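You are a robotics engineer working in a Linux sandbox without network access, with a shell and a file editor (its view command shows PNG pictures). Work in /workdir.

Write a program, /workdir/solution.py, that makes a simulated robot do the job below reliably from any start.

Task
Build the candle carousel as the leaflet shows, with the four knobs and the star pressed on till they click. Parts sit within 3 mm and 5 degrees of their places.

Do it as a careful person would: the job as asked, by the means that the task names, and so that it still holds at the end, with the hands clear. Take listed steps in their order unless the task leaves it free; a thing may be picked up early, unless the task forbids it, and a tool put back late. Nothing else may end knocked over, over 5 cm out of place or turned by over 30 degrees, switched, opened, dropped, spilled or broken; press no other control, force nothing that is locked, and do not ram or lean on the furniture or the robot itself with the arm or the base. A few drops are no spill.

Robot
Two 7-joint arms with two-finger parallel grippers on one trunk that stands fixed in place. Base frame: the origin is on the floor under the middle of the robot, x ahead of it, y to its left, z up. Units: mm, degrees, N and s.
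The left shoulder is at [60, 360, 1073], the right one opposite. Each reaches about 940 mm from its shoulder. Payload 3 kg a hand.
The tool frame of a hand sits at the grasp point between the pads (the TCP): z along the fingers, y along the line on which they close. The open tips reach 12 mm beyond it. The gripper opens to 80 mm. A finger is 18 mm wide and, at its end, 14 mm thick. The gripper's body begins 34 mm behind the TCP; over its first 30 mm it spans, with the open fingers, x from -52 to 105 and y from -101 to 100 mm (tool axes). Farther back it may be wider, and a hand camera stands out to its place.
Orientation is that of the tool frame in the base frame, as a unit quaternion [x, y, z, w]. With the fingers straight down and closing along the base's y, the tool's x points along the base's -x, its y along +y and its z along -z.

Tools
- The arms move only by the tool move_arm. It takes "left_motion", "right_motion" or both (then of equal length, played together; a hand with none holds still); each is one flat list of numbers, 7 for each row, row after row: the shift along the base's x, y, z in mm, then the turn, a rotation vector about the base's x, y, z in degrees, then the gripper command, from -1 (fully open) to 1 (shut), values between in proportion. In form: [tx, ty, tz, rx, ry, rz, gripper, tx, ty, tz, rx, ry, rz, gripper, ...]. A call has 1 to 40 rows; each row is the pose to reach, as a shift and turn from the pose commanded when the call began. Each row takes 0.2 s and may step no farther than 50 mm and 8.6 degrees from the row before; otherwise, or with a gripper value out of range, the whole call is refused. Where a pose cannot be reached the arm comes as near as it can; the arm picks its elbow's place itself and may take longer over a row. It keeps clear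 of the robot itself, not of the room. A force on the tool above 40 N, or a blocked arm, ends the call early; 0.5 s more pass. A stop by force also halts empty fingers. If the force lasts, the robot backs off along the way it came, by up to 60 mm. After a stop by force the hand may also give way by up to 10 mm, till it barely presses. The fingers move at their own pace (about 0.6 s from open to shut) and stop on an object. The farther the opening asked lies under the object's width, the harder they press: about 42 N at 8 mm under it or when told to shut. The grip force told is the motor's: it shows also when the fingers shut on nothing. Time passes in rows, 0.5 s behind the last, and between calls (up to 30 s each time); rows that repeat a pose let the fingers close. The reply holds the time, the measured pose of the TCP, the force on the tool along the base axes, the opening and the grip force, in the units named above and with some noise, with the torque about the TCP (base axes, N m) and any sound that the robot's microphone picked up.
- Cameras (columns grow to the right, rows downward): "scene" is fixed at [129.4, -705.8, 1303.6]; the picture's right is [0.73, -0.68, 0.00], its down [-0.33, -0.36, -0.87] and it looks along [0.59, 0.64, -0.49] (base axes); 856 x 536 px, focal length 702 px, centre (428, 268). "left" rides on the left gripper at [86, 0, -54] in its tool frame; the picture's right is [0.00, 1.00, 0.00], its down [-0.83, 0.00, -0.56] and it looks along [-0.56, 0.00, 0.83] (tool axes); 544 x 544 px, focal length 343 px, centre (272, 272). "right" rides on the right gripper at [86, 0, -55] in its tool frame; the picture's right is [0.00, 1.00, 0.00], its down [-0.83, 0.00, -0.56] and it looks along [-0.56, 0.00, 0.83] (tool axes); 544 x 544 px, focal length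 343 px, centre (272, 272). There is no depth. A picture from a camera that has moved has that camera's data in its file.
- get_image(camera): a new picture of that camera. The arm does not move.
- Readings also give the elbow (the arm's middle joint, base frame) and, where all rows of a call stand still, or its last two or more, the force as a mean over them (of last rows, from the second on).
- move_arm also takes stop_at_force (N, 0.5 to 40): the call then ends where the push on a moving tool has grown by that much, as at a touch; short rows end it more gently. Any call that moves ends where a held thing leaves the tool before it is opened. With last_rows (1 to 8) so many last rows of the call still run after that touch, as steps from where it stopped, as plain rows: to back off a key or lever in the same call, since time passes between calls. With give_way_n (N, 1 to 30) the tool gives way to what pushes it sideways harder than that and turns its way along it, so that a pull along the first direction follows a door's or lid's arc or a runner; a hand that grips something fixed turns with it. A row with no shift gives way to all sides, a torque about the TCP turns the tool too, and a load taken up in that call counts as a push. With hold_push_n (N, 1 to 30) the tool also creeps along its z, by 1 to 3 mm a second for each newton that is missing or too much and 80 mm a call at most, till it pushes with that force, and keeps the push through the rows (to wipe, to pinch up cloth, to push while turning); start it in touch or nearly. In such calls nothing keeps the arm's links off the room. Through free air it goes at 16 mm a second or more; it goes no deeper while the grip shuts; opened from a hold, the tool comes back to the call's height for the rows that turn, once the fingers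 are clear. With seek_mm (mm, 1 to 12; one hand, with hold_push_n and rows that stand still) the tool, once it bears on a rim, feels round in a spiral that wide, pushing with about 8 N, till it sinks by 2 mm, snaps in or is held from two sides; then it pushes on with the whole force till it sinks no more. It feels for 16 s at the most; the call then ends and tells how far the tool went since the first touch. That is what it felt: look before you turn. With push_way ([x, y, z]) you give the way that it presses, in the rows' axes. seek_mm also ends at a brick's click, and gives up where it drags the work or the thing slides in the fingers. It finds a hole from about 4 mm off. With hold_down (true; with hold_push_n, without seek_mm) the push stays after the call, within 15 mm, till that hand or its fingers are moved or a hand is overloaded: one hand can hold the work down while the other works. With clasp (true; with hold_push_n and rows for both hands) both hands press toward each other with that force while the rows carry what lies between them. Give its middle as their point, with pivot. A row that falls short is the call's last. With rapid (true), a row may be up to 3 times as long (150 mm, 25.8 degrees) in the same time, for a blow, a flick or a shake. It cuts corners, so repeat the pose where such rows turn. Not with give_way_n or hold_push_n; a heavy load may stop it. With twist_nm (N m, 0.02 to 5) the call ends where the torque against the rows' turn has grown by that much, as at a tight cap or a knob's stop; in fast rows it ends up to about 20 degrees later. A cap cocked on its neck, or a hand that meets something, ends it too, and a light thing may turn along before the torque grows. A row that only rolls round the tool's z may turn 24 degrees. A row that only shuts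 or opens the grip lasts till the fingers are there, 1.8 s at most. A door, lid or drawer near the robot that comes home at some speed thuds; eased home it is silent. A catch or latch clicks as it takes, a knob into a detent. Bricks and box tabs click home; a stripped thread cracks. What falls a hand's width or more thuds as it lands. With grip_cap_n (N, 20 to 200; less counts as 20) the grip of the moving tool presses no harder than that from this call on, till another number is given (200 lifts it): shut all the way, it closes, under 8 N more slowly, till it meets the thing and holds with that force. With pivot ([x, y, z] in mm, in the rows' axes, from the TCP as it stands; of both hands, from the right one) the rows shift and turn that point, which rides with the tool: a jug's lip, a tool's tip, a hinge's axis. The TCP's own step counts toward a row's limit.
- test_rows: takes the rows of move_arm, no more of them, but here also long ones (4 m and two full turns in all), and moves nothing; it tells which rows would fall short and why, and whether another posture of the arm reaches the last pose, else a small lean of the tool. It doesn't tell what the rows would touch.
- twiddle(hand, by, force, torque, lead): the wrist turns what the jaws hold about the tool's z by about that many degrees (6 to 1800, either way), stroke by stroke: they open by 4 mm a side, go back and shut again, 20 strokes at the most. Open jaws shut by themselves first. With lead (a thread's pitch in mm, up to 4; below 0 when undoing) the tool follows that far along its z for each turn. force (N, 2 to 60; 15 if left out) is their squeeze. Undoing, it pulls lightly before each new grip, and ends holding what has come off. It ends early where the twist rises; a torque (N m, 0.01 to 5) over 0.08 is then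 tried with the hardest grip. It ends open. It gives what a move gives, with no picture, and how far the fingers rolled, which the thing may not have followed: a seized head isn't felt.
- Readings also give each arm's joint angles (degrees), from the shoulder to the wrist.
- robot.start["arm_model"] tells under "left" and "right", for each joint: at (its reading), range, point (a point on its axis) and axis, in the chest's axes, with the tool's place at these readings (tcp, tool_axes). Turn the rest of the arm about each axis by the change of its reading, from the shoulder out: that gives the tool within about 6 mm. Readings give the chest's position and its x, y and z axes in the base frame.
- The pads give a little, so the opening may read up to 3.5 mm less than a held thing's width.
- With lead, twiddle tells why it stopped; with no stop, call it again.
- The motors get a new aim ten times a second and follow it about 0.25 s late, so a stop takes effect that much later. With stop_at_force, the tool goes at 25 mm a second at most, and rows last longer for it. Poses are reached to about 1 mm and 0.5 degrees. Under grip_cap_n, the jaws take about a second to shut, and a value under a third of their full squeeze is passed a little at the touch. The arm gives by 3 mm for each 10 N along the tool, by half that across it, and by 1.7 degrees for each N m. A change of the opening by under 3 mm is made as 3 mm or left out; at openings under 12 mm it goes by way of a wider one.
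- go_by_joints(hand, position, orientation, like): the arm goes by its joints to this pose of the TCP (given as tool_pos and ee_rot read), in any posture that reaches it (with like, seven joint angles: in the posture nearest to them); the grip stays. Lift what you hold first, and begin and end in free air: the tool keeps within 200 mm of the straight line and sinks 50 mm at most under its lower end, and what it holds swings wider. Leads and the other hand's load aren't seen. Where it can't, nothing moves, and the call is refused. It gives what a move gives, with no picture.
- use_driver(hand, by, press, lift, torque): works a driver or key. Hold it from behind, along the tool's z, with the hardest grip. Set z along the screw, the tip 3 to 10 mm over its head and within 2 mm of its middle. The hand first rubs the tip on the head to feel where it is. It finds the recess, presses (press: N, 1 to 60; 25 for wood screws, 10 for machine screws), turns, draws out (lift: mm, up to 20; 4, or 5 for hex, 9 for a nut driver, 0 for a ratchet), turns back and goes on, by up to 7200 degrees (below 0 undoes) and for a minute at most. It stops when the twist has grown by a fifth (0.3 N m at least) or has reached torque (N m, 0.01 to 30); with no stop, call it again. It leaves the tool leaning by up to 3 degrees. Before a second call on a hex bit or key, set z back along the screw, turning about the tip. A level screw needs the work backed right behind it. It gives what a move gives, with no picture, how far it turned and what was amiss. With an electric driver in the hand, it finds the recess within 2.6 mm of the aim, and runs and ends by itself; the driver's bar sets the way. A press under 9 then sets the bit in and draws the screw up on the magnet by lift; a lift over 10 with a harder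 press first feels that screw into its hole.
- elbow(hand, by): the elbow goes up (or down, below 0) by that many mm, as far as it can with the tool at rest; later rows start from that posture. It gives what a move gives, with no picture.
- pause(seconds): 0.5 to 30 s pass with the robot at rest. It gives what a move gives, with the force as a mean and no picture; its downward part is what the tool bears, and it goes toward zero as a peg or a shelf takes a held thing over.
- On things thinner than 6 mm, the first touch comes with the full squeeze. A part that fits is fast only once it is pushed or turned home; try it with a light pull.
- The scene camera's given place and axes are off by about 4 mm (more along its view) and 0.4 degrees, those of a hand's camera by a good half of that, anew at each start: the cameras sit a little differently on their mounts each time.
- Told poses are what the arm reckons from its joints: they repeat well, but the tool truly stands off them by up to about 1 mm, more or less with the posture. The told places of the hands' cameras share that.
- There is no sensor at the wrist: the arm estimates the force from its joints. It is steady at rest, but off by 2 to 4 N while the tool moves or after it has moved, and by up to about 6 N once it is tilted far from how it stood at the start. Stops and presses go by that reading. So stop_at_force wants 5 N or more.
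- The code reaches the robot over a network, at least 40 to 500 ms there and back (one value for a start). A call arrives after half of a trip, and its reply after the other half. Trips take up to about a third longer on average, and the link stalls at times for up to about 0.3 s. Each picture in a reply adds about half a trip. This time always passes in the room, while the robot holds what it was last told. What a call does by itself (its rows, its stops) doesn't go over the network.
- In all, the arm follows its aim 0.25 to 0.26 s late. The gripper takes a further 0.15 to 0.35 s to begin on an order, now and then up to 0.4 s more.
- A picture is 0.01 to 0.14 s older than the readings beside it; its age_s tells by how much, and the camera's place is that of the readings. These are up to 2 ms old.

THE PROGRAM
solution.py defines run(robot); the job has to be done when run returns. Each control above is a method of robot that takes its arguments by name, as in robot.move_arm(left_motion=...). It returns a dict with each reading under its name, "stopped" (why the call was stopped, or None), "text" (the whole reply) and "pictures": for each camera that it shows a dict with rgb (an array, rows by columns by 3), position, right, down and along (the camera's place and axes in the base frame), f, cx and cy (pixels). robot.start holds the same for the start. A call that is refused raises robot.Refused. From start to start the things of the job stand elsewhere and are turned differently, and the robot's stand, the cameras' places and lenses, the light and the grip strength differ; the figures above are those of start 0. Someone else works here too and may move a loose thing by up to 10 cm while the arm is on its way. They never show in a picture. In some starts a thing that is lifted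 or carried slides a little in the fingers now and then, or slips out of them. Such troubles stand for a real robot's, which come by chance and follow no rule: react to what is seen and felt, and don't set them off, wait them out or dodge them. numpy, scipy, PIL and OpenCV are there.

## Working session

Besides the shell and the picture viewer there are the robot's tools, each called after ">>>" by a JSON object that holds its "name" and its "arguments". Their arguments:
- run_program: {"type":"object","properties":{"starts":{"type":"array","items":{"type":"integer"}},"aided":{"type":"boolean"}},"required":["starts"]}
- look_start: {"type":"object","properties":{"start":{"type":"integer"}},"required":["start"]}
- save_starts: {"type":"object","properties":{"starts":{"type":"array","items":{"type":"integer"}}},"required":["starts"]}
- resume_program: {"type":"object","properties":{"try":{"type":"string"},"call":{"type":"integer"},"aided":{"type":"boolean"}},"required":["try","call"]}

Start 0 reads:
time_s: 0.0
left_tool_pos: [554.2, 196.8, 990.5]
left_ee_rot: [0.001, 1.0, 0.0, 0.0]
left_force: [0.0, 0.0, 0.0]
left_ft_torque: [0.0, 0.0, 0.0]
left_grip_width: 80.0
left_finger_force: 0.1
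left_joint angles: [12.7, 1.1, 5.6, 129.9, -0.2, 49.0, 18.3]
left_elbow: [144.1, 333.1, 1387.1]
right_tool_pos: [502.2, -204.4, 1079.7]
right_ee_rot: [0.001, 1.0, 0.0, -0.001]
right_force: [0.0, 0.0, 0.0]
right_ft_torque: [0.0, 0.0, 0.0]
right_grip_width: 80.0
right_finger_force: 0.1
right_joint angles: [11.5, -13.9, 7.5, 132.5, 2.1, 61.3, 17.8]
right_elbow: [61.0, -349.0, 1399.1]
chest position: [-0.0, -0.1, 1073.0]
chest axes: [[1.0, -0.0004, 0.0], [0.0004, 1.0, 0.0], [0.0, 0.0, 1.0]]
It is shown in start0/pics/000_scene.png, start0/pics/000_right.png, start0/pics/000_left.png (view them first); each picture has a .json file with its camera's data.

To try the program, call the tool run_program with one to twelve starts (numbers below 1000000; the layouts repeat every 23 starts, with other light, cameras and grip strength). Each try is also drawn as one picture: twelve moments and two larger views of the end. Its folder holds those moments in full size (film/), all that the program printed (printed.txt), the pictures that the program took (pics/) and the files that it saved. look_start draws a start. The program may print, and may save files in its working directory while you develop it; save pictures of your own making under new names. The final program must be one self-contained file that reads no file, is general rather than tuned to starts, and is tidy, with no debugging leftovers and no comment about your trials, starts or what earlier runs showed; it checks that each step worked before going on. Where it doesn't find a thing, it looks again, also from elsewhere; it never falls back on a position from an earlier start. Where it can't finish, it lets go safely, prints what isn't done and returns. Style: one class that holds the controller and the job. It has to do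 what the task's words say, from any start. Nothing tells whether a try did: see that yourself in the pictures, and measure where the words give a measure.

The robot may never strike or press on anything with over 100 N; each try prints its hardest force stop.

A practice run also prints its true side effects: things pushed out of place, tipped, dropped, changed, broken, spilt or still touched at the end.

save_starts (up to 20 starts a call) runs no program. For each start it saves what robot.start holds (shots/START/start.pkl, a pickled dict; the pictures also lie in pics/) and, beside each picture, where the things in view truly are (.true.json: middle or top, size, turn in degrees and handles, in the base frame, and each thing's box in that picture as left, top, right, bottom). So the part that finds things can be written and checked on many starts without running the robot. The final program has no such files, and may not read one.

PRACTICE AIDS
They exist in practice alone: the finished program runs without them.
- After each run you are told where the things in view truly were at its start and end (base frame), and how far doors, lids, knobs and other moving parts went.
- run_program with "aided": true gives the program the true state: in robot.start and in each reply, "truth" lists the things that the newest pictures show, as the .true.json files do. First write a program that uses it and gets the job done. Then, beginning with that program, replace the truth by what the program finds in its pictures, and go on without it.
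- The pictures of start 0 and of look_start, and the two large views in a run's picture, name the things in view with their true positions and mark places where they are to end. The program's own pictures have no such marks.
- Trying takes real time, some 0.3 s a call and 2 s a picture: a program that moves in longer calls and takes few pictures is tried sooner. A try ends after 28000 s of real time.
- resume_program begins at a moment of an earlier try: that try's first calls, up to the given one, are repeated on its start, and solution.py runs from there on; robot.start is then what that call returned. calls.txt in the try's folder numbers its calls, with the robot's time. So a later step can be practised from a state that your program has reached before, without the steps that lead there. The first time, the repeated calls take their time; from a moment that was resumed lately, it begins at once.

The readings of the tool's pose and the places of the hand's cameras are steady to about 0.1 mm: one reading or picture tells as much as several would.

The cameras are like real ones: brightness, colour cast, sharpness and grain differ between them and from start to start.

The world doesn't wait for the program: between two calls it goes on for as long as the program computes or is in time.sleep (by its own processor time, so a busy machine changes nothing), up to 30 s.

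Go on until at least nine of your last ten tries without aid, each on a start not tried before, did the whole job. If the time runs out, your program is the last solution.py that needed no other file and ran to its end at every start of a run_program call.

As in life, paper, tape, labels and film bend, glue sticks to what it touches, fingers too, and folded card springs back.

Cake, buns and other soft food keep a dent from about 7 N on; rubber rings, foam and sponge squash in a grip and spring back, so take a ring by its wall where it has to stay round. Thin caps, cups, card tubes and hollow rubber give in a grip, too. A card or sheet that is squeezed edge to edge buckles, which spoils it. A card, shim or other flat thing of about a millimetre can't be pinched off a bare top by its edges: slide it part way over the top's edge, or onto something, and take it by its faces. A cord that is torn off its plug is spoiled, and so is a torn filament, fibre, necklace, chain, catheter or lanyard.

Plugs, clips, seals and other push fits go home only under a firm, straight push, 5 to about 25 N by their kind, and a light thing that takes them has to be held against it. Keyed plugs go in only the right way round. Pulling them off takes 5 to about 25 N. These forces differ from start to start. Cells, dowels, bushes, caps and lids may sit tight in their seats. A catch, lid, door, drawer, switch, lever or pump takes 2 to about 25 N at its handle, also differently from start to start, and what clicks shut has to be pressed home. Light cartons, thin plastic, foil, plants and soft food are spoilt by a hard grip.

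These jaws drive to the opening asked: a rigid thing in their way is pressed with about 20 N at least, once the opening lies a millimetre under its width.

```bash
cd /workdir; ls -laR . | head -50; cat start0/pics/*.json; nproc; free -g; python3 -V
```

```text
.:
total 16
drwxr-xr-x  4 agent agent 4096 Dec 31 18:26 .
drwxr-xr-x 22 root  root  4096 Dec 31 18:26 ..
drwxr-xr-x  2 agent agent 4096 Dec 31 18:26 pics
drwxr-xr-x  3 agent agent 4096 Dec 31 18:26 start0

./pics:
total 8
drwxr-xr-x 2 agent agent 4096 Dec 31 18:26 .
drwxr-xr-x 4 agent agent 4096 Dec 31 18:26 ..

./start0:
total 12
drwxr-xr-x 3 agent agent 4096 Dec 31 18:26 .
drwxr-xr-x 4 agent agent 4096 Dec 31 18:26 ..
drwxr-xr-x 2 agent agent 4096 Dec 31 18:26 pics

./start0/pics:
total 1488
drwxr-xr-x 2 agent agent   4096 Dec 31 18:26 .
drwxr-xr-x 3 agent agent   4096 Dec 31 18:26 ..
-rw-r--r-- 1 agent agent    193 Jan  1  1970 000_left.json
-rw-r--r-- 1 agent agent 394825 Jan  1  1970 000_left.png
-rw-r--r-- 1 agent agent    194 Jan  1  1970 000_right.json
-rw-r--r-- 1 agent agent 369348 Jan  1  1970 000_right.png
-rw-r--r-- 1 agent agent    194 Jan  1  1970 000_scene.json
-rw-r--r-- 1 agent agent 731385 Jan  1  1970 000_scene.png
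{"position": [468.0, 197.9, 1044.7], "right": [0.0005, 1.0, 0.0005], "down": [0.8265, -0.0007, 0.5628], "along": [0.5628, 0.0001, -0.8266], "f": 343.1, "cx": 272.0, "cy": 272.0, "age_s": 0.041}{"position": [417.8, -203.1, 1133.8], "right": [-0.0004, 1.0, 0.0004], "down": [0.8273, 0.0001, 0.5617], "along": [0.5617, 0.0005, -0.8273], "f": 343.1, "cx": 272.0, "cy": 272.0, "age_s": 0.015}{"position": [129.4, -705.8, 1303.6], "right": [0.732, -0.6813, 0.0], "down": [-0.332, -0.3567, -0.8732], "along": [0.5949, 0.6392, -0.4873], "f": 702.2, "cx": 428.0, "cy": 268.0, "age_s": 0.02}2
               total        used        free      shared  buff/cache   available
Mem:               3           0           3           0           0           3
Swap:              0           0           0
Python 3.13.15
```

View /workdir/start0/pics/000_scene.png

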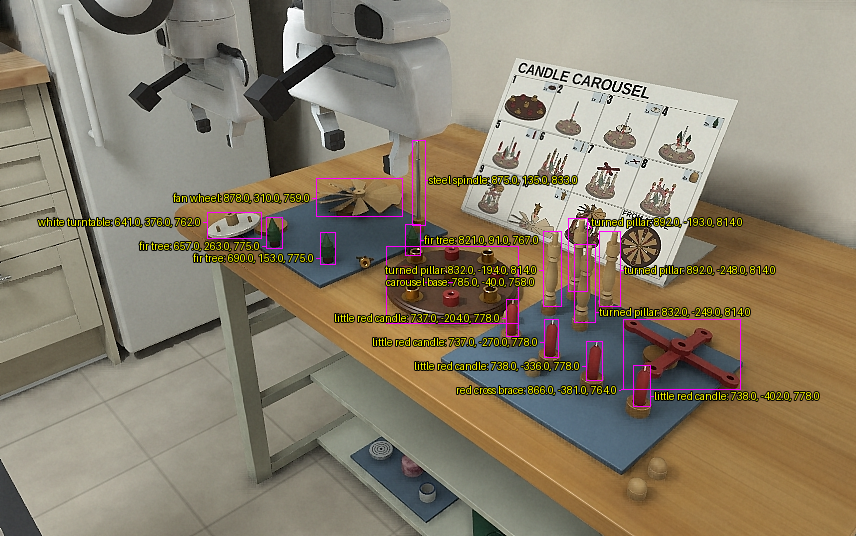

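View /workdir/start0/pics/000_right.png

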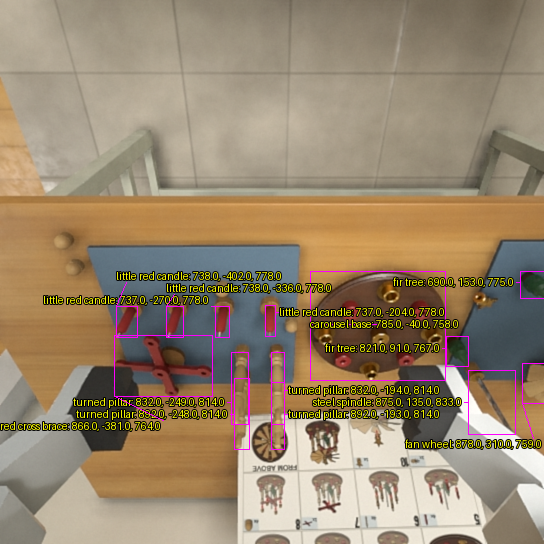

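View /workdir/start0/pics/000_left.png

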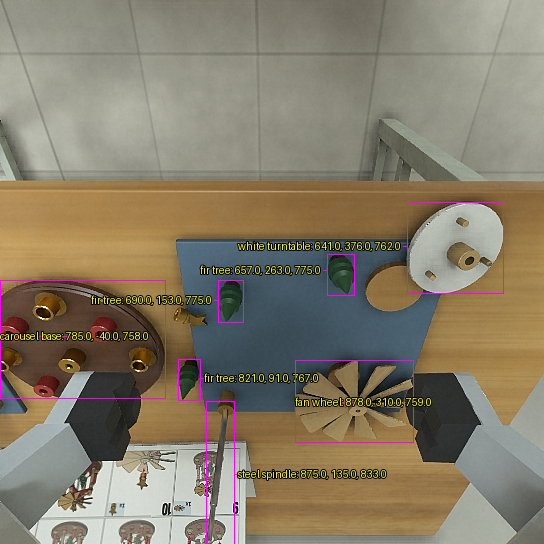

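>>> {"name": "save_starts", "arguments": {"starts": [0,1,2,3,4,5,6,7,8,9,10,11]}}

```text
shots/0: start.pkl, pics/000_scene.true.json, pics/000_right.true.json, pics/000_left.true.json
shots/1: start.pkl, pics/000_scene.true.json, pics/000_right.true.json, pics/000_left.true.json
shots/2: start.pkl, pics/000_scene.true.json, pics/000_right.true.json, pics/000_left.true.json
shots/3: start.pkl, pics/000_scene.true.json, pics/000_right.true.json, pics/000_left.true.json
shots/4: start.pkl, pics/000_scene.true.json, pics/000_right.true.json, pics/000_left.true.json
shots/5: start.pkl, pics/000_scene.true.json, pics/000_right.true.json, pics/000_left.true.json
shots/6: start.pkl, pics/000_scene.true.json, pics/000_right.true.json, pics/000_left.true.json
shots/7: start.pkl, pics/000_scene.true.json, pics/000_right.true.json, pics/000_left.true.json
shots/8: start.pkl, pics/000_scene.true.json, pics/000_right.true.json, pics/000_left.true.json
shots/9: start.pkl, pics/000_scene.true.json, pics/000_right.true.json, pics/000_left.true.json
shots/10: start.pkl, pics/000_scene.true.json, pics/000_right.true.json, pics/000_left.true.json
shots/11: start.pkl, pics/000_scene.true.json, pics/000_right.true.json, pics/000_left.true.json
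```

```bash
cd /workdir; ls -R . | head -60
```

```text
.:
pics
shots
start0

./pics:

./shots:
0
1
10
11
2
3
4
5
6
7
8
9

./shots/0:
pics
start.pkl

./shots/0/pics:
000_left.json
000_left.png
000_left.true.json
000_right.json
000_right.png
000_right.true.json
000_scene.json
000_scene.png
000_scene.true.json

./shots/1:
pics
start.pkl

./shots/1/pics:
000_left.json
000_left.png
000_left.true.json
000_right.json
000_right.png
000_right.true.json
000_scene.json
000_scene.png
000_scene.true.json

./shots/10:
pics
start.pkl

./shots/10/pics:
000_left.json
000_left.png
000_left.true.json
000_right.json
```

```bash
cd /workdir; cat shots/0/pics/*.true.json; python3 -c "
import pickle
d=pickle.load(open('shots/0/start.pkl','rb'))
for k,v in d.items():
    if k=='pictures':
        for c,p in v.items(): print(c,{a:(b if a!='rgb' else b.shape) for a,b in p.items()})
    else: print(k,repr(v))
"
```

```text
{"time_s": 0.0, "things": [{"name": "carousel base", "centre": [785.0, -40.0, 758.0], "size": [202.0, 202.0, 36.0], "yaw": -90.0, "tilt": 0, "foot_top_z": [740.0, 776.0], "box": [0, 280, 165, 398]}, {"name": "steel spindle", "centre": [875.0, 135.0, 833.0], "size": [22.0, 22.0, 166.0], "yaw": -90.0, "tilt": 0, "foot_top_z": [750.0, 916.0], "box": [206, 401, 234, 544]}, {"name": "white turntable", "centre": [641.0, 376.0, 762.0], "size": [96.0, 96.0, 26.0], "yaw": 41.0, "tilt": 10, "foot_top_z": [740.0, 784.0], "box": [407, 202, 503, 293]}, {"name": "fir tree", "centre": [657.0, 263.0, 775.0], "size": [25.0, 25.0, 54.0], "yaw": -5.0, "tilt": 0, "foot_top_z": [748.0, 802.0], "box": [327, 254, 354, 295]}, {"name": "fir tree", "centre": [690.0, 153.0, 775.0], "size": [25.0, 25.0, 54.0], "yaw": -177.0, "tilt": 0, "foot_top_z": [748.0, 802.0], "box": [218, 280, 243, 322]}, {"name":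 "fir tree", "centre": [821.0, 91.0, 767.0], "size": [25.0, 25.0, 54.0], "yaw": 12.0, "tilt": 0, "foot_top_z": [740.0, 794.0], "box": [178, 359, 200, 400]}, {"name": "turned pillar", "centre": [892.0, -193.0, 814.0], "size": [18.0, 18.0, 128.0], "yaw": -90.0, "tilt": 0, "foot_top_z": [750.0, 878.0]}, {"name": "turned pillar", "centre": [892.0, -248.0, 814.0], "size": [18.0, 18.0, 128.0], "yaw": -90.0, "tilt": 0, "foot_top_z": [750.0, 878.0]}, {"name": "turned pillar", "centre": [832.0, -194.0, 814.0], "size": [18.0, 18.0, 128.0], "yaw": -90.0, "tilt": 0, "foot_top_z": [750.0, 878.0]}, {"name": "turned pillar", "centre": [832.0, -249.0, 814.0], "size": [18.0, 18.0, 128.0], "yaw": -90.0, "tilt": 0, "foot_top_z": [750.0, 878.0]}, {"name": "red cross brace", "centre": [866.0, -381.0, 764.0], "size": [164.0, 164.0, 16.0], "yaw": 2.0, "tilt": 9, "foot_top_z": [738.0, 789.0]}, {"name": "little red candle", "centre": [737.0, -204.0, 778.0], "size": [14.0, 14.0, 60.0], "yaw": -90.0, "tilt": 0, "foot_top_z": [748.0, 808.0]}, {"name": "little red candle", "centre": [737.0, -270.0, 778.0], "size": [14.0, 14.0, 60.0], "yaw": -90.0, "tilt": 0, "foot_top_z": [748.0, 808.0]}, {"name": "little red candle", "centre": [738.0, -336.0, 778.0], "size": [14.0, 14.0, 60.0], "yaw": -90.0, "tilt": 0, "foot_top_z": [748.0, 808.0]}, {"name": "little red candle", "centre": [738.0, -402.0, 778.0], "size": [14.0, 14.0, 60.0], "yaw": -90.0, "tilt": 0, "foot_top_z": [748.0, 808.0]}, {"name": "fan wheel", "centre": [878.0, 310.0, 759.0], "size": [166.0, 165.0, 22.0], "yaw": -127.0, "tilt": 1, "foot_top_z": [747.0, 772.0], "box": [295, 360, 413, 442]}]}{"time_s": 0.0, "things": [{"name": "carousel base", "centre": [785.0, -40.0, 758.0], "size": [202.0, 202.0, 36.0], "yaw": -90.0, "tilt": 0, "foot_top_z":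 [740.0, 776.0], "box": [310, 271, 445, 380]}, {"name": "steel spindle", "centre": [875.0, 135.0, 833.0], "size": [22.0, 22.0, 166.0], "yaw": -90.0, "tilt": 0, "foot_top_z": [750.0, 916.0], "box": [468, 370, 515, 434]}, {"name": "white turntable", "centre": [641.0, 376.0, 762.0], "size": [96.0, 96.0, 26.0], "yaw": 41.0, "tilt": 10, "foot_top_z": [740.0, 784.0]}, {"name": "fir tree", "centre": [657.0, 263.0, 775.0], "size": [25.0, 25.0, 54.0], "yaw": -5.0, "tilt": 0, "foot_top_z": [748.0, 802.0]}, {"name": "fir tree", "centre": [690.0, 153.0, 775.0], "size": [25.0, 25.0, 54.0], "yaw": -177.0, "tilt": 0, "foot_top_z": [748.0, 802.0], "box": [520, 271, 544, 298]}, {"name": "fir tree", "centre": [821.0, 91.0, 767.0], "size": [25.0, 25.0, 54.0], "yaw": 12.0, "tilt": 0, "foot_top_z": [740.0, 794.0], "box": [446, 336, 468, 366]}, {"name": "turned pillar", "centre": [892.0, -193.0, 814.0], "size": [18.0, 18.0, 128.0], "yaw": -90.0, "tilt": 0, "foot_top_z": [750.0, 878.0], "box": [271, 382, 284, 449]}, {"name": "turned pillar", "centre": [892.0, -248.0, 814.0], "size": [18.0, 18.0, 128.0], "yaw": -90.0, "tilt": 0, "foot_top_z": [750.0, 878.0], "box": [234, 378, 249, 449]}, {"name": "turned pillar", "centre": [832.0, -194.0, 814.0], "size": [18.0, 18.0, 128.0], "yaw": -90.0, "tilt": 0, "foot_top_z": [750.0, 878.0], "box": [271, 352, 284, 424]}, {"name": "turned pillar", "centre": [832.0, -249.0, 814.0], "size": [18.0, 18.0, 128.0], "yaw": -90.0, "tilt": 0, "foot_top_z": [750.0, 878.0], "box": [231, 352, 248, 424]}, {"name": "red cross brace", "centre": [866.0, -381.0, 764.0], "size": [164.0, 164.0, 16.0], "yaw": 2.0, "tilt": 9, "foot_top_z": [738.0, 789.0], "box": [114, 335, 212, 396]}, {"name": "little red candle", "centre": [737.0, -204.0, 778.0], "size": [14.0, 14.0, 60.0], "yaw":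 -90.0, "tilt": 0, "foot_top_z": [748.0, 808.0], "box": [265, 305, 275, 336]}, {"name": "little red candle", "centre": [737.0, -270.0, 778.0], "size": [14.0, 14.0, 60.0], "yaw": -90.0, "tilt": 0, "foot_top_z": [748.0, 808.0], "box": [215, 306, 229, 337]}, {"name": "little red candle", "centre": [738.0, -336.0, 778.0], "size": [14.0, 14.0, 60.0], "yaw": -90.0, "tilt": 0, "foot_top_z": [748.0, 808.0], "box": [166, 306, 183, 337]}, {"name": "little red candle", "centre": [738.0, -402.0, 778.0], "size": [14.0, 14.0, 60.0], "yaw": -90.0, "tilt": 0, "foot_top_z": [748.0, 808.0], "box": [116, 306, 137, 337]}, {"name": "fan wheel", "centre": [878.0, 310.0, 759.0], "size": [166.0, 165.0, 22.0], "yaw": -127.0, "tilt": 1, "foot_top_z": [747.0, 772.0], "box": [522, 363, 544, 403]}]}{"time_s": 0.0, "things": [{"name": "carousel base", "centre": [785.0, -40.0, 758.0], "size": [202.0, 202.0, 36.0], "yaw": -90.0, "tilt": 0, "foot_top_z": [740.0, 776.0], "box": [386, 246, 518, 323]}, {"name": "steel spindle", "centre": [875.0, 135.0, 833.0], "size": [22.0, 22.0, 166.0], "yaw": -90.0, "tilt": 0, "foot_top_z": [750.0, 916.0], "box": [412, 140, 425, 225]}, {"name": "white turntable", "centre": [641.0, 376.0, 762.0], "size": [96.0, 96.0, 26.0], "yaw": 41.0, "tilt": 10, "foot_top_z": [740.0, 784.0], "box": [207, 212, 261, 238]}, {"name": "fir tree", "centre": [657.0, 263.0, 775.0], "size": [25.0, 25.0, 54.0], "yaw": -5.0, "tilt": 0, "foot_top_z": [748.0, 802.0], "box": [266, 217, 282, 248]}, {"name": "fir tree", "centre": [690.0, 153.0, 775.0], "size": [25.0, 25.0, 54.0], "yaw": -177.0, "tilt": 0, "foot_top_z": [748.0, 802.0], "box": [320, 232, 335, 264]}, {"name": "fir tree", "centre": [821.0, 91.0, 767.0], "size": [25.0, 25.0, 54.0], "yaw": 12.0, "tilt": 0, "foot_top_z": [740.0, 794.0], "box":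 [405, 224, 420, 255]}, {"name": "turned pillar", "centre": [892.0, -193.0, 814.0], "size": [18.0, 18.0, 128.0], "yaw": -90.0, "tilt": 0, "foot_top_z": [750.0, 878.0], "box": [568, 218, 587, 291]}, {"name": "turned pillar", "centre": [892.0, -248.0, 814.0], "size": [18.0, 18.0, 128.0], "yaw": -90.0, "tilt": 0, "foot_top_z": [750.0, 878.0], "box": [599, 231, 620, 306]}, {"name": "turned pillar", "centre": [832.0, -194.0, 814.0], "size": [18.0, 18.0, 128.0], "yaw": -90.0, "tilt": 0, "foot_top_z": [750.0, 878.0], "box": [543, 231, 561, 306]}, {"name": "turned pillar", "centre": [832.0, -249.0, 814.0], "size": [18.0, 18.0, 128.0], "yaw": -90.0, "tilt": 0, "foot_top_z": [750.0, 878.0], "box": [574, 244, 595, 322]}, {"name": "red cross brace", "centre": [866.0, -381.0, 764.0], "size": [164.0, 164.0, 16.0], "yaw": 2.0, "tilt": 9, "foot_top_z": [738.0, 789.0], "box": [623, 319, 740, 389]}, {"name": "little red candle", "centre": [737.0, -204.0, 778.0], "size": [14.0, 14.0, 60.0], "yaw": -90.0, "tilt": 0, "foot_top_z": [748.0, 808.0], "box": [506, 299, 518, 336]}, {"name": "little red candle", "centre": [737.0, -270.0, 778.0], "size": [14.0, 14.0, 60.0], "yaw": -90.0, "tilt": 0, "foot_top_z": [748.0, 808.0], "box": [544, 319, 558, 357]}, {"name": "little red candle", "centre": [738.0, -336.0, 778.0], "size": [14.0, 14.0, 60.0], "yaw": -90.0, "tilt": 0, "foot_top_z": [748.0, 808.0], "box": [586, 341, 602, 380]}, {"name": "little red candle", "centre": [738.0, -402.0, 778.0], "size": [14.0, 14.0, 60.0], "yaw": -90.0, "tilt": 0, "foot_top_z": [748.0, 808.0], "box": [633, 365, 650, 406]}, {"name": "fan wheel", "centre": [878.0, 310.0, 759.0], "size": [166.0, 165.0, 22.0], "yaw": -127.0, "tilt": 1, "foot_top_z": [747.0, 772.0], "box": [316, 178, 402, 216]}]}stopped None
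text 'time_s: 0.0\nleft_tool_pos: [554.2, 196.8, 990.5]\nleft_ee_rot: [0.001, 1.0, 0.0, 0.0]\nleft_force: [0.0, 0.0, 0.0]\nleft_ft_torque: [0.0, 0.0, 0.0]\nleft_grip_width: 80.0\nleft_finger_force: 0.1\nleft_joint angles: [12.7, 1.1, 5.6, 129.9, -0.2, 49.0, 18.3]\nleft_elbow: [144.1, 333.1, 1387.1]\nright_tool_pos: [502.2, -204.4, 1079.7]\nright_ee_rot: [0.001, 1.0, 0.0, -0.001]\nright_force: [0.0, 0.0, 0.0]\nright_ft_torque: [0.0, 0.0, 0.0]\nright_grip_width: 80.0\nright_finger_force: 0.1\nright_joint angles: [11.5, -13.9, 7.5, 132.5, 2.1, 61.3, 17.8]\nright_elbow: [61.0, -349.0, 1399.1]\nchest position: [-0.0, -0.1, 1073.0]\nchest axes: [[1.0, -0.0004, 0.0], [0.0004, 1.0, 0.0], [0.0, 0.0, 1.0]]'
time_s 0.0
left_tool_pos [554.2, 196.8, 990.5]
left_ee_rot [0.001, 1.0, 0.0, 0.0]
left_force [0.0, 0.0, 0.0]
left_ft_torque [0.0, 0.0, 0.0]
left_grip_width 80.0
left_finger_force 0.1
left_joint angles [12.7, 1.1, 5.6, 129.9, -0.2, 49.0, 18.3]
left_elbow [144.1, 333.1, 1387.1]
right_tool_pos [502.2, -204.4, 1079.7]
right_ee_rot [0.001, 1.0, 0.0, -0.001]
right_force [0.0, 0.0, 0.0]
right_ft_torque [0.0, 0.0, 0.0]
right_grip_width 80.0
right_finger_force 0.1
right_joint angles [11.5, -13.9, 7.5, 132.5, 2.1, 61.3, 17.8]
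right_elbow [61.0, -349.0, 1399.1]
chest position [-0.0, -0.1, 1073.0]
chest axes [[1.0, -0.0004, 0.0], [0.0004, 1.0, 0.0], [0.0, 0.0, 1.0]]
scene {'position': array([ 129.4, -705.8, 1303.6]), 'right': array([ 0.732 , -0.6813,  0.    ]), 'down': array([-0.332 , -0.3567, -0.8732]), 'along': array([ 0.5949,  0.6392, -0.4873]), 'f': 702.2, 'cx': 428.0, 'cy': 268.0, 'age_s': 0.02, 'rgb': (536, 856, 3)}
right {'position': array([ 417.8, -203.1, 1133.8]), 'right': array([-4.e-04,  1.e+00,  4.e-04]), 'down': array([8.273e-01, 1.000e-04, 5.617e-01]), 'along': array([ 5.617e-01,  5.000e-04, -8.273e-01]), 'f': 343.1, 'cx': 272.0, 'cy': 272.0, 'age_s': 0.015, 'rgb': (544, 544, 3)}
left {'position': array([ 468. ,  197.9, 1044.7]), 'right': array([5.e-04, 1.e+00, 5.e-04]), 'down': array([ 8.265e-01, -7.000e-04,  5.628e-01]), 'along': array([ 5.628e-01,  1.000e-04, -8.266e-01]), 'f': 343.1, 'cx': 272.0, 'cy': 272.0, 'age_s': 0.041, 'rgb': (544, 544, 3)}
arm_model {'left': {'at': [12.69, 1.08, 5.6, 129.94, -0.16, 48.97, 18.3], 'range': [[-164.0, 164.0], [-99.0, 99.0], [-164.0, 164.0], [6.0, 174.0], [-164.0, 164.0], [-33.0, 179.0], [-209.0, 119.0]], 'point': [[60.0, 360.0, 0.0], [60.0, 360.0, 0.0], [65.8, 358.7, 315.9], [144.1, 332.8, 314.4], [470.5, 224.6, 124.6], [470.5, 224.6, 124.6], [554.1, 196.9, 17.7]], 'axis': [[0.0, 0.0, -1.0], [0.2196, 0.9756, 0.0], [-0.0183, 0.0041, -0.9998], [0.3137, 0.9495, -0.0018], [-0.7161, 0.2378, 0.6563], [0.3154, 0.949, 0.0003], [-0.0003, -0.0002, 1.0]], 'slides': [False, False, False, False, False, False, False], 'tcp': [554.1, 196.9, -82.3], 'tool_axes': [[-1.0, 0.0015, -0.0003], [0.0015, 1.0, 0.0002], [0.0003, 0.0002, -1.0]]}, 'right': {'at': [11.48, -13.9, 7.49, 132.54, 2.06, 61.31, 17.8], 'range': [[-164.0, 164.0], [-99.0, 99.0], [-164.0, 164.0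], [6.0, 174.0], [-164.0, 164.0], [-33.0, 179.0], [-209.0, 119.0]], 'point': [[60.0, -360.0, 0.0], [60.0, -360.0, 0.0], [-14.4, -375.1, 306.7], [61.3, -348.8, 326.4], [418.8, -231.1, 214.0], [418.8, -231.1, 214.0], [502.5, -204.3, 106.9]], 'axis': [[0.0, 0.0, 1.0], [-0.1991, 0.98, 0.0], [-0.2354, -0.0478, 0.9707], [-0.3213, 0.9465, -0.0313], [0.835, 0.2676, -0.4809], [-0.3051, 0.9523, 0.0002], [-0.0009, -0.0001, -1.0]], 'slides': [False, False, False, False, False, False, False], 'tcp': [502.4, -204.3, 6.9], 'tool_axes': [[-1.0, 0.0007, 0.0009], [0.0007, 1.0, -0.0001], [-0.0009, -0.0001, -1.0]]}}
```

```bash
cd /workdir; mkdir -p v; python3 -c "
from PIL import Image
ims=[Image.open(f'shots/{i}/pics/000_scene.png') for i in range(12)]
print([i.size for i in ims])
for k in range(2):
    W=Image.new('RGB',(856*2,536*3))
    for j in range(6): W.paste(ims[k*6+j],((j%2)*856,(j//2)*536))
    W.save(f'v/sc{k}.png')
im=ims[0].crop((450,40,760,300)).resize((1550,1300),Image.LANCZOS); im.save('v/leaf.png')
"
```

```text
[(856, 536), (856, 536), (856, 536), (856, 536), (856, 536), (856, 536), (856, 536), (856, 536), (856, 536), (856, 536), (856, 536), (856, 536)]
```

View /workdir/v/sc0.png

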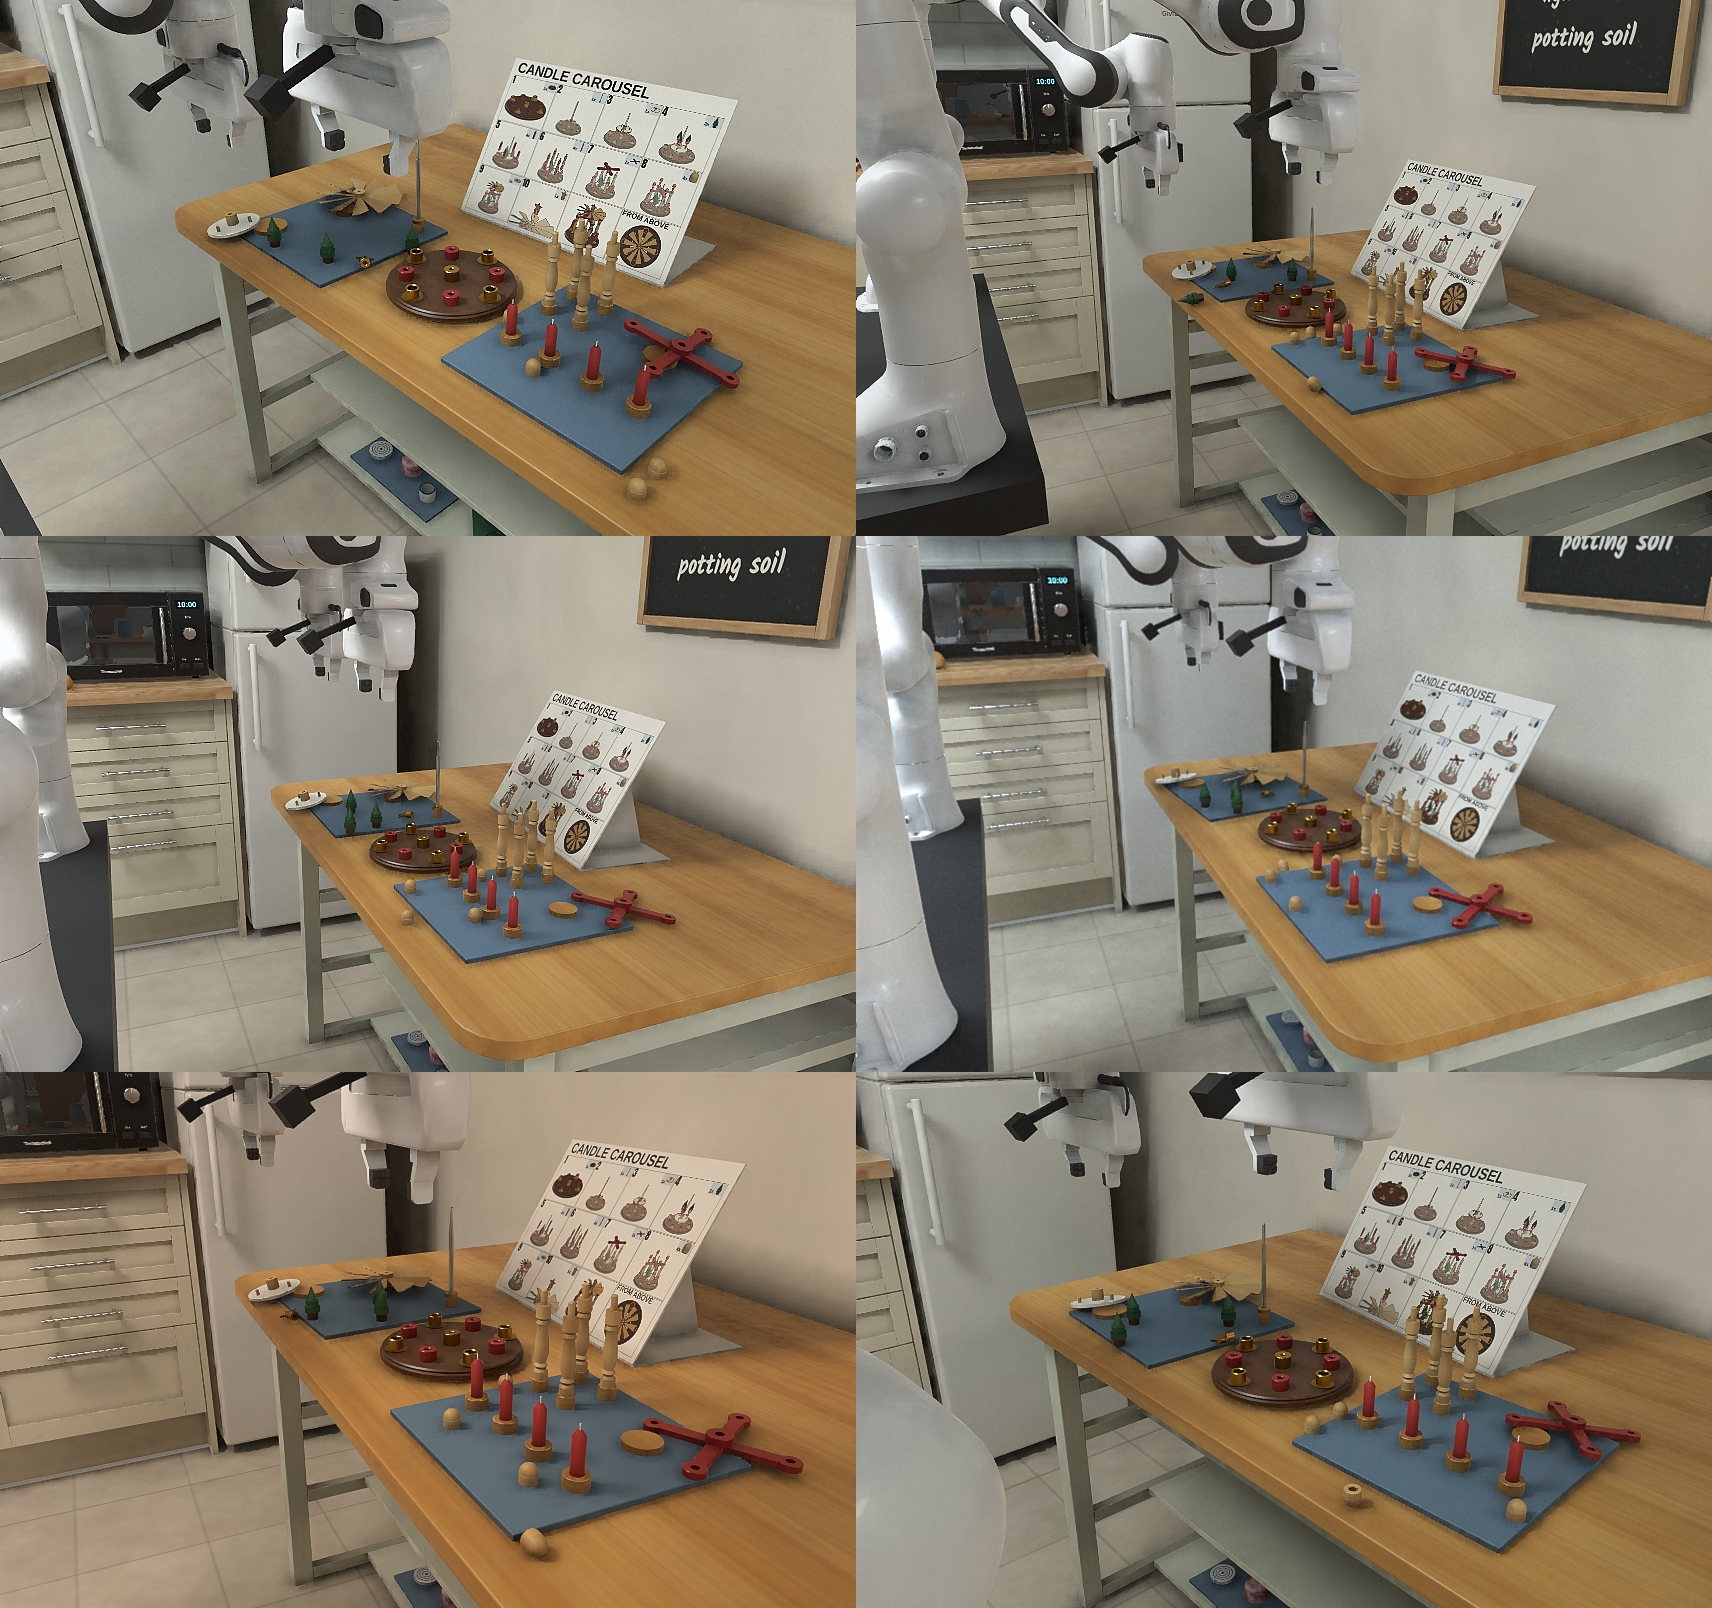

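View /workdir/v/leaf.png

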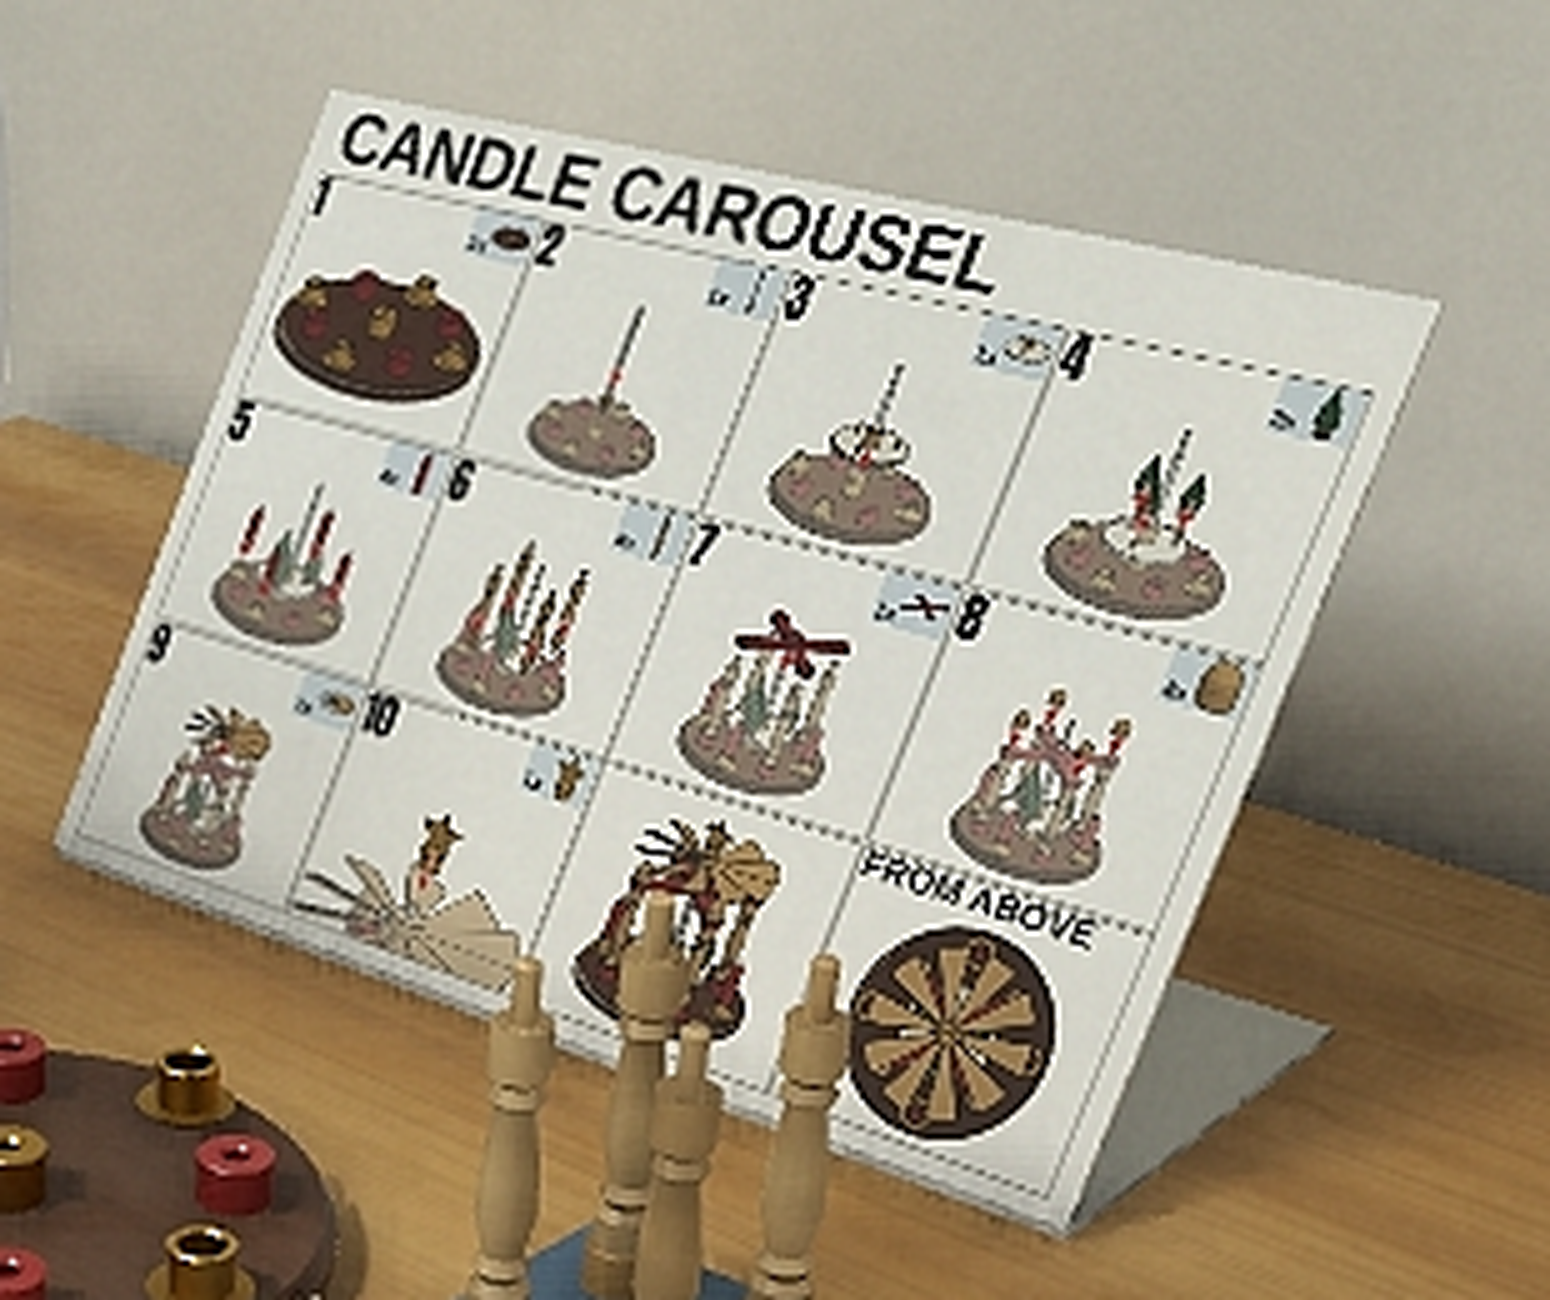

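>>> {"name": "save_starts", "arguments": {"starts": [12,13,14,15,16,17,18,19,20,21,22]}}

```text
shots/12: start.pkl, pics/000_scene.true.json, pics/000_right.true.json, pics/000_left.true.json
shots/13: start.pkl, pics/000_scene.true.json, pics/000_right.true.json, pics/000_left.true.json
shots/14: start.pkl, pics/000_scene.true.json, pics/000_right.true.json, pics/000_left.true.json
shots/15: start.pkl, pics/000_scene.true.json, pics/000_right.true.json, pics/000_left.true.json
shots/16: start.pkl, pics/000_scene.true.json, pics/000_right.true.json, pics/000_left.true.json
shots/17: start.pkl, pics/000_scene.true.json, pics/000_right.true.json, pics/000_left.true.json
shots/18: start.pkl, pics/000_scene.true.json, pics/000_right.true.json, pics/000_left.true.json
shots/19: start.pkl, pics/000_scene.true.json, pics/000_right.true.json, pics/000_left.true.json
shots/20: start.pkl, pics/000_scene.true.json, pics/000_right.true.json, pics/000_left.true.json
shots/21: start.pkl, pics/000_scene.true.json, pics/000_right.true.json, pics/000_left.true.json
shots/22: start.pkl, pics/000_scene.true.json, pics/000_right.true.json, pics/000_left.true.json
```

```bash
cd /workdir; cat > tab.py <<'E'
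import json,pickle
for s in range(23):
    T={}
    for c in ['scene','left','right']:
        d=json.load(open(f'shots/{s}/pics/000_{c}.true.json'))
        for t in d['things']:
            T[(t['name'],tuple(t['centre']))]=t
    d=pickle.load(open(f'shots/{s}/start.pkl','rb'))
    out=[]
    seen=set()
    for (n,c),t in T.items():
        k=n.split()[-1][:4]
        if k in('pill','cand') and k in seen: continue
        seen.add(k)
        out.append(f"{k}({c[0]:.0f},{c[1]:.0f},{c[2]:.0f} y{t['yaw']:.0f} t{t['tilt']})")
    print(s,' '.join(out))
E
python3 tab.py
```

```text
0 base(785,-40,758 y-90 t0) spin(875,135,833 y-90 t0) turn(641,376,762 y41 t10) tree(657,263,775 y-5 t0) tree(690,153,775 y-177 t0) tree(821,91,767 y12 t0) pill(892,-193,814 y-90 t0) brac(866,-381,764 y2 t9) cand(737,-204,778 y-90 t0) whee(878,310,759 y-127 t1)
1 base(711,-75,758 y-90 t0) spin(833,90,833 y-88 t0) turn(601,253,767 y100 t13) tree(667,166,775 y41 t0) tree(535,65,752 y90 t90) tree(792,106,775 y36 t0) pill(835,-260,814 y-90 t0) brac(827,-458,762 y132 t7) cand(680,-270,778 y-90 t0) whee(839,297,759 y50 t1)
2 base(713,48,758 y-95 t0) spin(825,235,833 y-90 t0) turn(583,438,763 y-49 t13) tree(679,218,775 y125 t0) tree(617,201,775 y109 t0) tree(660,331,775 y149 t0) pill(855,-110,814 y-90 t0) brac(905,-305,754 y-138 t5) cand(700,-120,778 y-90 t0) whee(818,429,759 y-125 t1)
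3 base(754,26,758 y-85 t0) spin(825,223,833 y-83 t0) turn(590,437,764 y114 t13) tree(655,174,775 y59 t0) tree(604,234,775 y-133 t0) tree(669,226,775 y79 t0) pill(835,-160,814 y-90 t0) brac(863,-360,756 y32 t0) cand(680,-170,778 y-90 t0) whee(758,369,767 y-83 t0)
4 base(788,61,758 y-99 t0) spin(882,249,833 y-87 t0) turn(631,464,763 y47 t12) tree(749,231,775 y23 t0) tree(651,287,775 y170 t0) tree(766,280,775 y170 t0) pill(885,-110,814 y-90 t0) brac(910,-319,756 y26 t0) cand(730,-120,778 y-90 t0) whee(826,399,767 y-87 t0)
5 base(712,63,758 y-89 t0) spin(822,233,833 y-93 t0) turn(652,488,763 y19 t13) tree(766,258,775 y72 t0) tree(650,365,775 y54 t0) tree(587,304,775 y-107 t0) pill(846,-101,814 y-87 t0) brac(867,-298,759 y43 t9) cand(692,-118,778 y-87 t0) whee(854,402,759 y90 t1)
6 base(789,13,758 y-90 t0) spin(829,177,833 y-90 t0) turn(642,368,769 y-90 t0) tree(743,163,775 y-145 t0) tree(791,226,775 y66 t0) tree(663,167,775 y-180 t0) pill(850,-167,814 y-92 t0) brac(797,-337,764 y-47 t0) cand(694,-170,778 y-92 t0) whee(831,388,759 y-103 t0)
7 base(741,52,758 y-94 t0) spin(862,217,833 y-97 t0) turn(651,448,764 y100 t14) tree(705,205,775 y176 t0) tree(779,246,775 y78 t0) tree(802,194,775 y-117 t0) pill(885,-110,814 y-90 t0) brac(921,-327,756 y75 t6) cand(730,-120,778 y-90 t0) whee(851,448,759 y-6 t1)
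8 base(691,62,758 y-92 t0) spin(810,261,833 y-88 t0) turn(581,426,768 y135 t14) tree(688,185,755 y-11 t77) tree(584,318,775 y131 t0) tree(645,222,775 y2 t0) pill(872,-115,814 y-96 t0) brac(811,-281,764 y-51 t0) cand(717,-110,778 y-96 t0) whee(838,447,759 y110 t1)
9 base(735,-40,758 y-90 t0) spin(830,122,833 y-88 t0) turn(592,325,765 y-161 t15) tree(663,225,775 y98 t0) tree(711,128,775 y175 t0) tree(710,323,775 y85 t0) pill(841,-199,814 y-89 t0) brac(890,-408,756 y61 t6) cand(686,-211,778 y-89 t0) whee(853,310,759 y35 t1)
10 base(712,111,758 y-93 t0) spin(826,299,833 y-87 t0) turn(630,480,769 y-87 t0) tree(598,374,775 y163 t0) tree(709,228,757 y-152 t72) tree(627,307,775 y148 t0) pill(856,-62,814 y-90 t0) brac(868,-268,759 y34 t8) cand(701,-72,778 y-90 t0) whee(846,488,759 y118 t1)
11 base(748,-5,758 y-87 t0) spin(826,192,833 y-89 t0) turn(606,377,769 y-25 t0) tree(600,267,775 y150 t0) tree(653,275,775 y166 t0) tree(767,118,755 y1 t78) pill(869,-174,814 y-92 t0) brac(870,-372,759 y88 t7) cand(714,-179,778 y-92 t0) whee(798,439,759 y144 t10)
12 base(737,20,758 y-103 t0) spin(817,203,833 y-95 t0) turn(593,384,763 y16 t13) tree(770,202,775 y146 t0) tree(609,265,775 y61 t0) tree(702,158,753 y-112 t90) pill(835,-158,814 y-88 t0) brac(835,-361,761 y-39 t6) cand(681,-173,778 y-88 t0) whee(858,391,759 y-144 t1)
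13 base(760,7,758 y-90 t0) spin(804,187,833 y-101 t0) turn(642,442,768 y109 t10) tree(643,258,775 y79 t0) tree(590,288,775 y180 t0) tree(744,228,775 y54 t0) pill(845,-145,814 y-90 t0) brac(872,-315,758 y-87 t7) cand(690,-155,778 y-90 t0) whee(859,345,759 y155 t1)
14 base(765,-49,758 y-91 t0) spin(882,121,833 y-90 t0) turn(660,364,762 y178 t12) tree(822,115,775 y-57 t0) tree(675,208,775 y-62 t0) tree(645,147,775 y-40 t0) pill(885,-210,814 y-90 t0) brac(902,-415,758 y-111 t7) cand(730,-220,778 y-90 t0) whee(842,290,767 y-160 t0)
15 base(735,110,758 y-90 t0) spin(830,286,833 y-89 t0) turn(582,506,762 y-58 t12) tree(603,298,775 y-82 t0) tree(686,216,756 y-174 t73) tree(697,355,775 y-4 t0) pill(851,-62,814 y-87 t0) brac(814,-236,764 y-42 t0) cand(696,-79,778 y-87 t0) whee(828,523,759 y-144 t1)
16 base(767,30,758 y-90 t0) spin(835,207,833 y-90 t0) turn(647,398,769 y-90 t0) tree(773,175,775 y146 t0) tree(598,182,775 y136 t0) tree(656,211,775 y44 t0) pill(847,-171,814 y-92 t0) brac(795,-342,764 y-47 t0) cand(691,-176,778 y-92 t0) whee(849,362,759 y-9 t1)
17 base(722,4,758 y-89 t0) spin(805,171,833 y-97 t0) turn(625,394,769 y18 t0) tree(581,306,775 y15 t0) tree(682,291,775 y-9 t0) tree(705,120,756 y142 t74) pill(841,-160,814 y-91 t0) brac(795,-332,764 y-46 t0) cand(686,-169,778 y-91 t0) whee(834,353,759 y59 t1)
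18 base(735,60,758 y-90 t0) spin(834,247,833 y-93 t0) turn(671,456,769 y-169 t0) tree(785,291,775 y-118 t0) tree(685,193,767 y70 t0) tree(576,278,767 y-168 t0) pill(835,-110,814 y-90 t0) brac(790,-282,764 y-45 t0) cand(680,-120,778 y-90 t0) whee(855,428,759 y-75 t1)
19 base(756,134,758 y-86 t0) spin(826,300,833 y-91 t0) turn(670,481,769 y-32 t10) tree(835,349,775 y-122 t0) tree(787,348,775 y151 t0) tree(596,242,767 y-54 t0) pill(835,-60,814 y-90 t0) brac(864,-276,756 y-73 t0) cand(680,-70,778 y-90 t0) whee(851,508,759 y79 t1)
20 base(732,104,758 y-95 t0) spin(816,278,833 y-91 t0) turn(589,529,762 y151 t11) tree(684,320,775 y60 t0) tree(711,251,775 y139 t0) tree(580,291,775 y-68 t0) pill(835,-60,814 y-90 t0) brac(864,-263,756 y-71 t0) cand(680,-70,778 y-90 t0) whee(820,449,759 y-6 t1)
21 base(766,9,758 y-78 t0) spin(829,189,833 y-88 t0) turn(614,389,769 y-53 t0) tree(626,283,775 y-88 t0) tree(688,201,775 y48 t0) tree(777,171,775 y55 t0) pill(835,-160,814 y-90 t0) brac(835,-374,759 y-16 t6) cand(680,-170,778 y-90 t0) whee(822,389,759 y44 t1)
22 base(731,118,758 y-88 t0) spin(814,276,833 y-90 t0) turn(583,427,765 y-127 t15) tree(819,375,775 y-62 t0) tree(657,539,767 y164 t0) tree(902,261,753 y-69 t90) pill(861,-62,814 y-93 t0) brac(806,-231,764 y-48 t0) cand(706,-63,778 y-93 t0) whee(788,525,758 y-92 t10)
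```

```bash
cd /workdir; cat > solution.py <<'E'
import numpy as np, pickle
from scipy.spatial.transform import Rotation as Rot

def run(robot):
    st = dict(robot.start)
    print([ (t['name'],t['centre']) for t in st.get('truth',[])] if isinstance(st.get('truth'),list) else st.get('truth'))
    last=[st]
    def pose(h):
        return np.array(last[0][h+'_tool_pos']), Rot.from_quat(last[0][h+'_ee_rot'])
    def goto(h,p,R,g=-1):
        p0,R0=pose(h)
        d=np.array(p)-p0; rv=np.degrees((R*R0.inv()).as_rotvec())
        n=int(max(np.ceil(np.linalg.norm(d)/40),np.ceil(np.linalg.norm(rv)/8),1))
        rows=[]
        for i in range(1,n+1): rows+=list(d*i/n)+list(rv*i/n)+[g]
        r=robot.move_arm(**{h+'_motion':[float(x) for x in rows]})
        last[0]=r
        print(r['text']); print(list(r.keys()), list(r['pictures'].keys()))
    D=Rot.from_quat([0,1,0,0])
    def snap(h,name):
        r=robot.get_image(camera=h)
        print(name, r['text'][:300], list(r.keys()))
        pickle.dump(r,open(name+'.pkl','wb'))
    T=Rot.from_euler('y',34,degrees=True)*D
    goto('left',[600,300,1000],D)
    goto('right',[785,-250,1000],D)
    snap('right','a')
    goto('right',[770,-40,930],D); snap('right','base1')
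    goto('right',[785,-40,830],D); snap('right','base2')
    goto('right',[785,-40,1000],D)
    goto('right',[865,-380,1000],D)
    goto('right',[865,-380,830],D); snap('right','brace')
    goto('right',[865,-380,900],D)
    goto('right',[620,-480,900],D)
    goto('right',[600,-470,790],D); snap('right','knobs')
    goto('right',[600,-400,950],D)
    goto('right',[790,-225,930],D); snap('right','pillars')
    goto('right',[600,-300,1000],D)
    goto('left',[640,376,820],D); snap('left','turn')
    goto('left',[700,100,830],D); snap('left','star')
    goto('left',[700,300,900],D)
    goto('left',[878,310,830],D); snap('left','fan')
    goto('left',[800,300,950],D)
    goto('left',[800,135,950],D); snap('left','spin')
E
```

```text
(no output)
```

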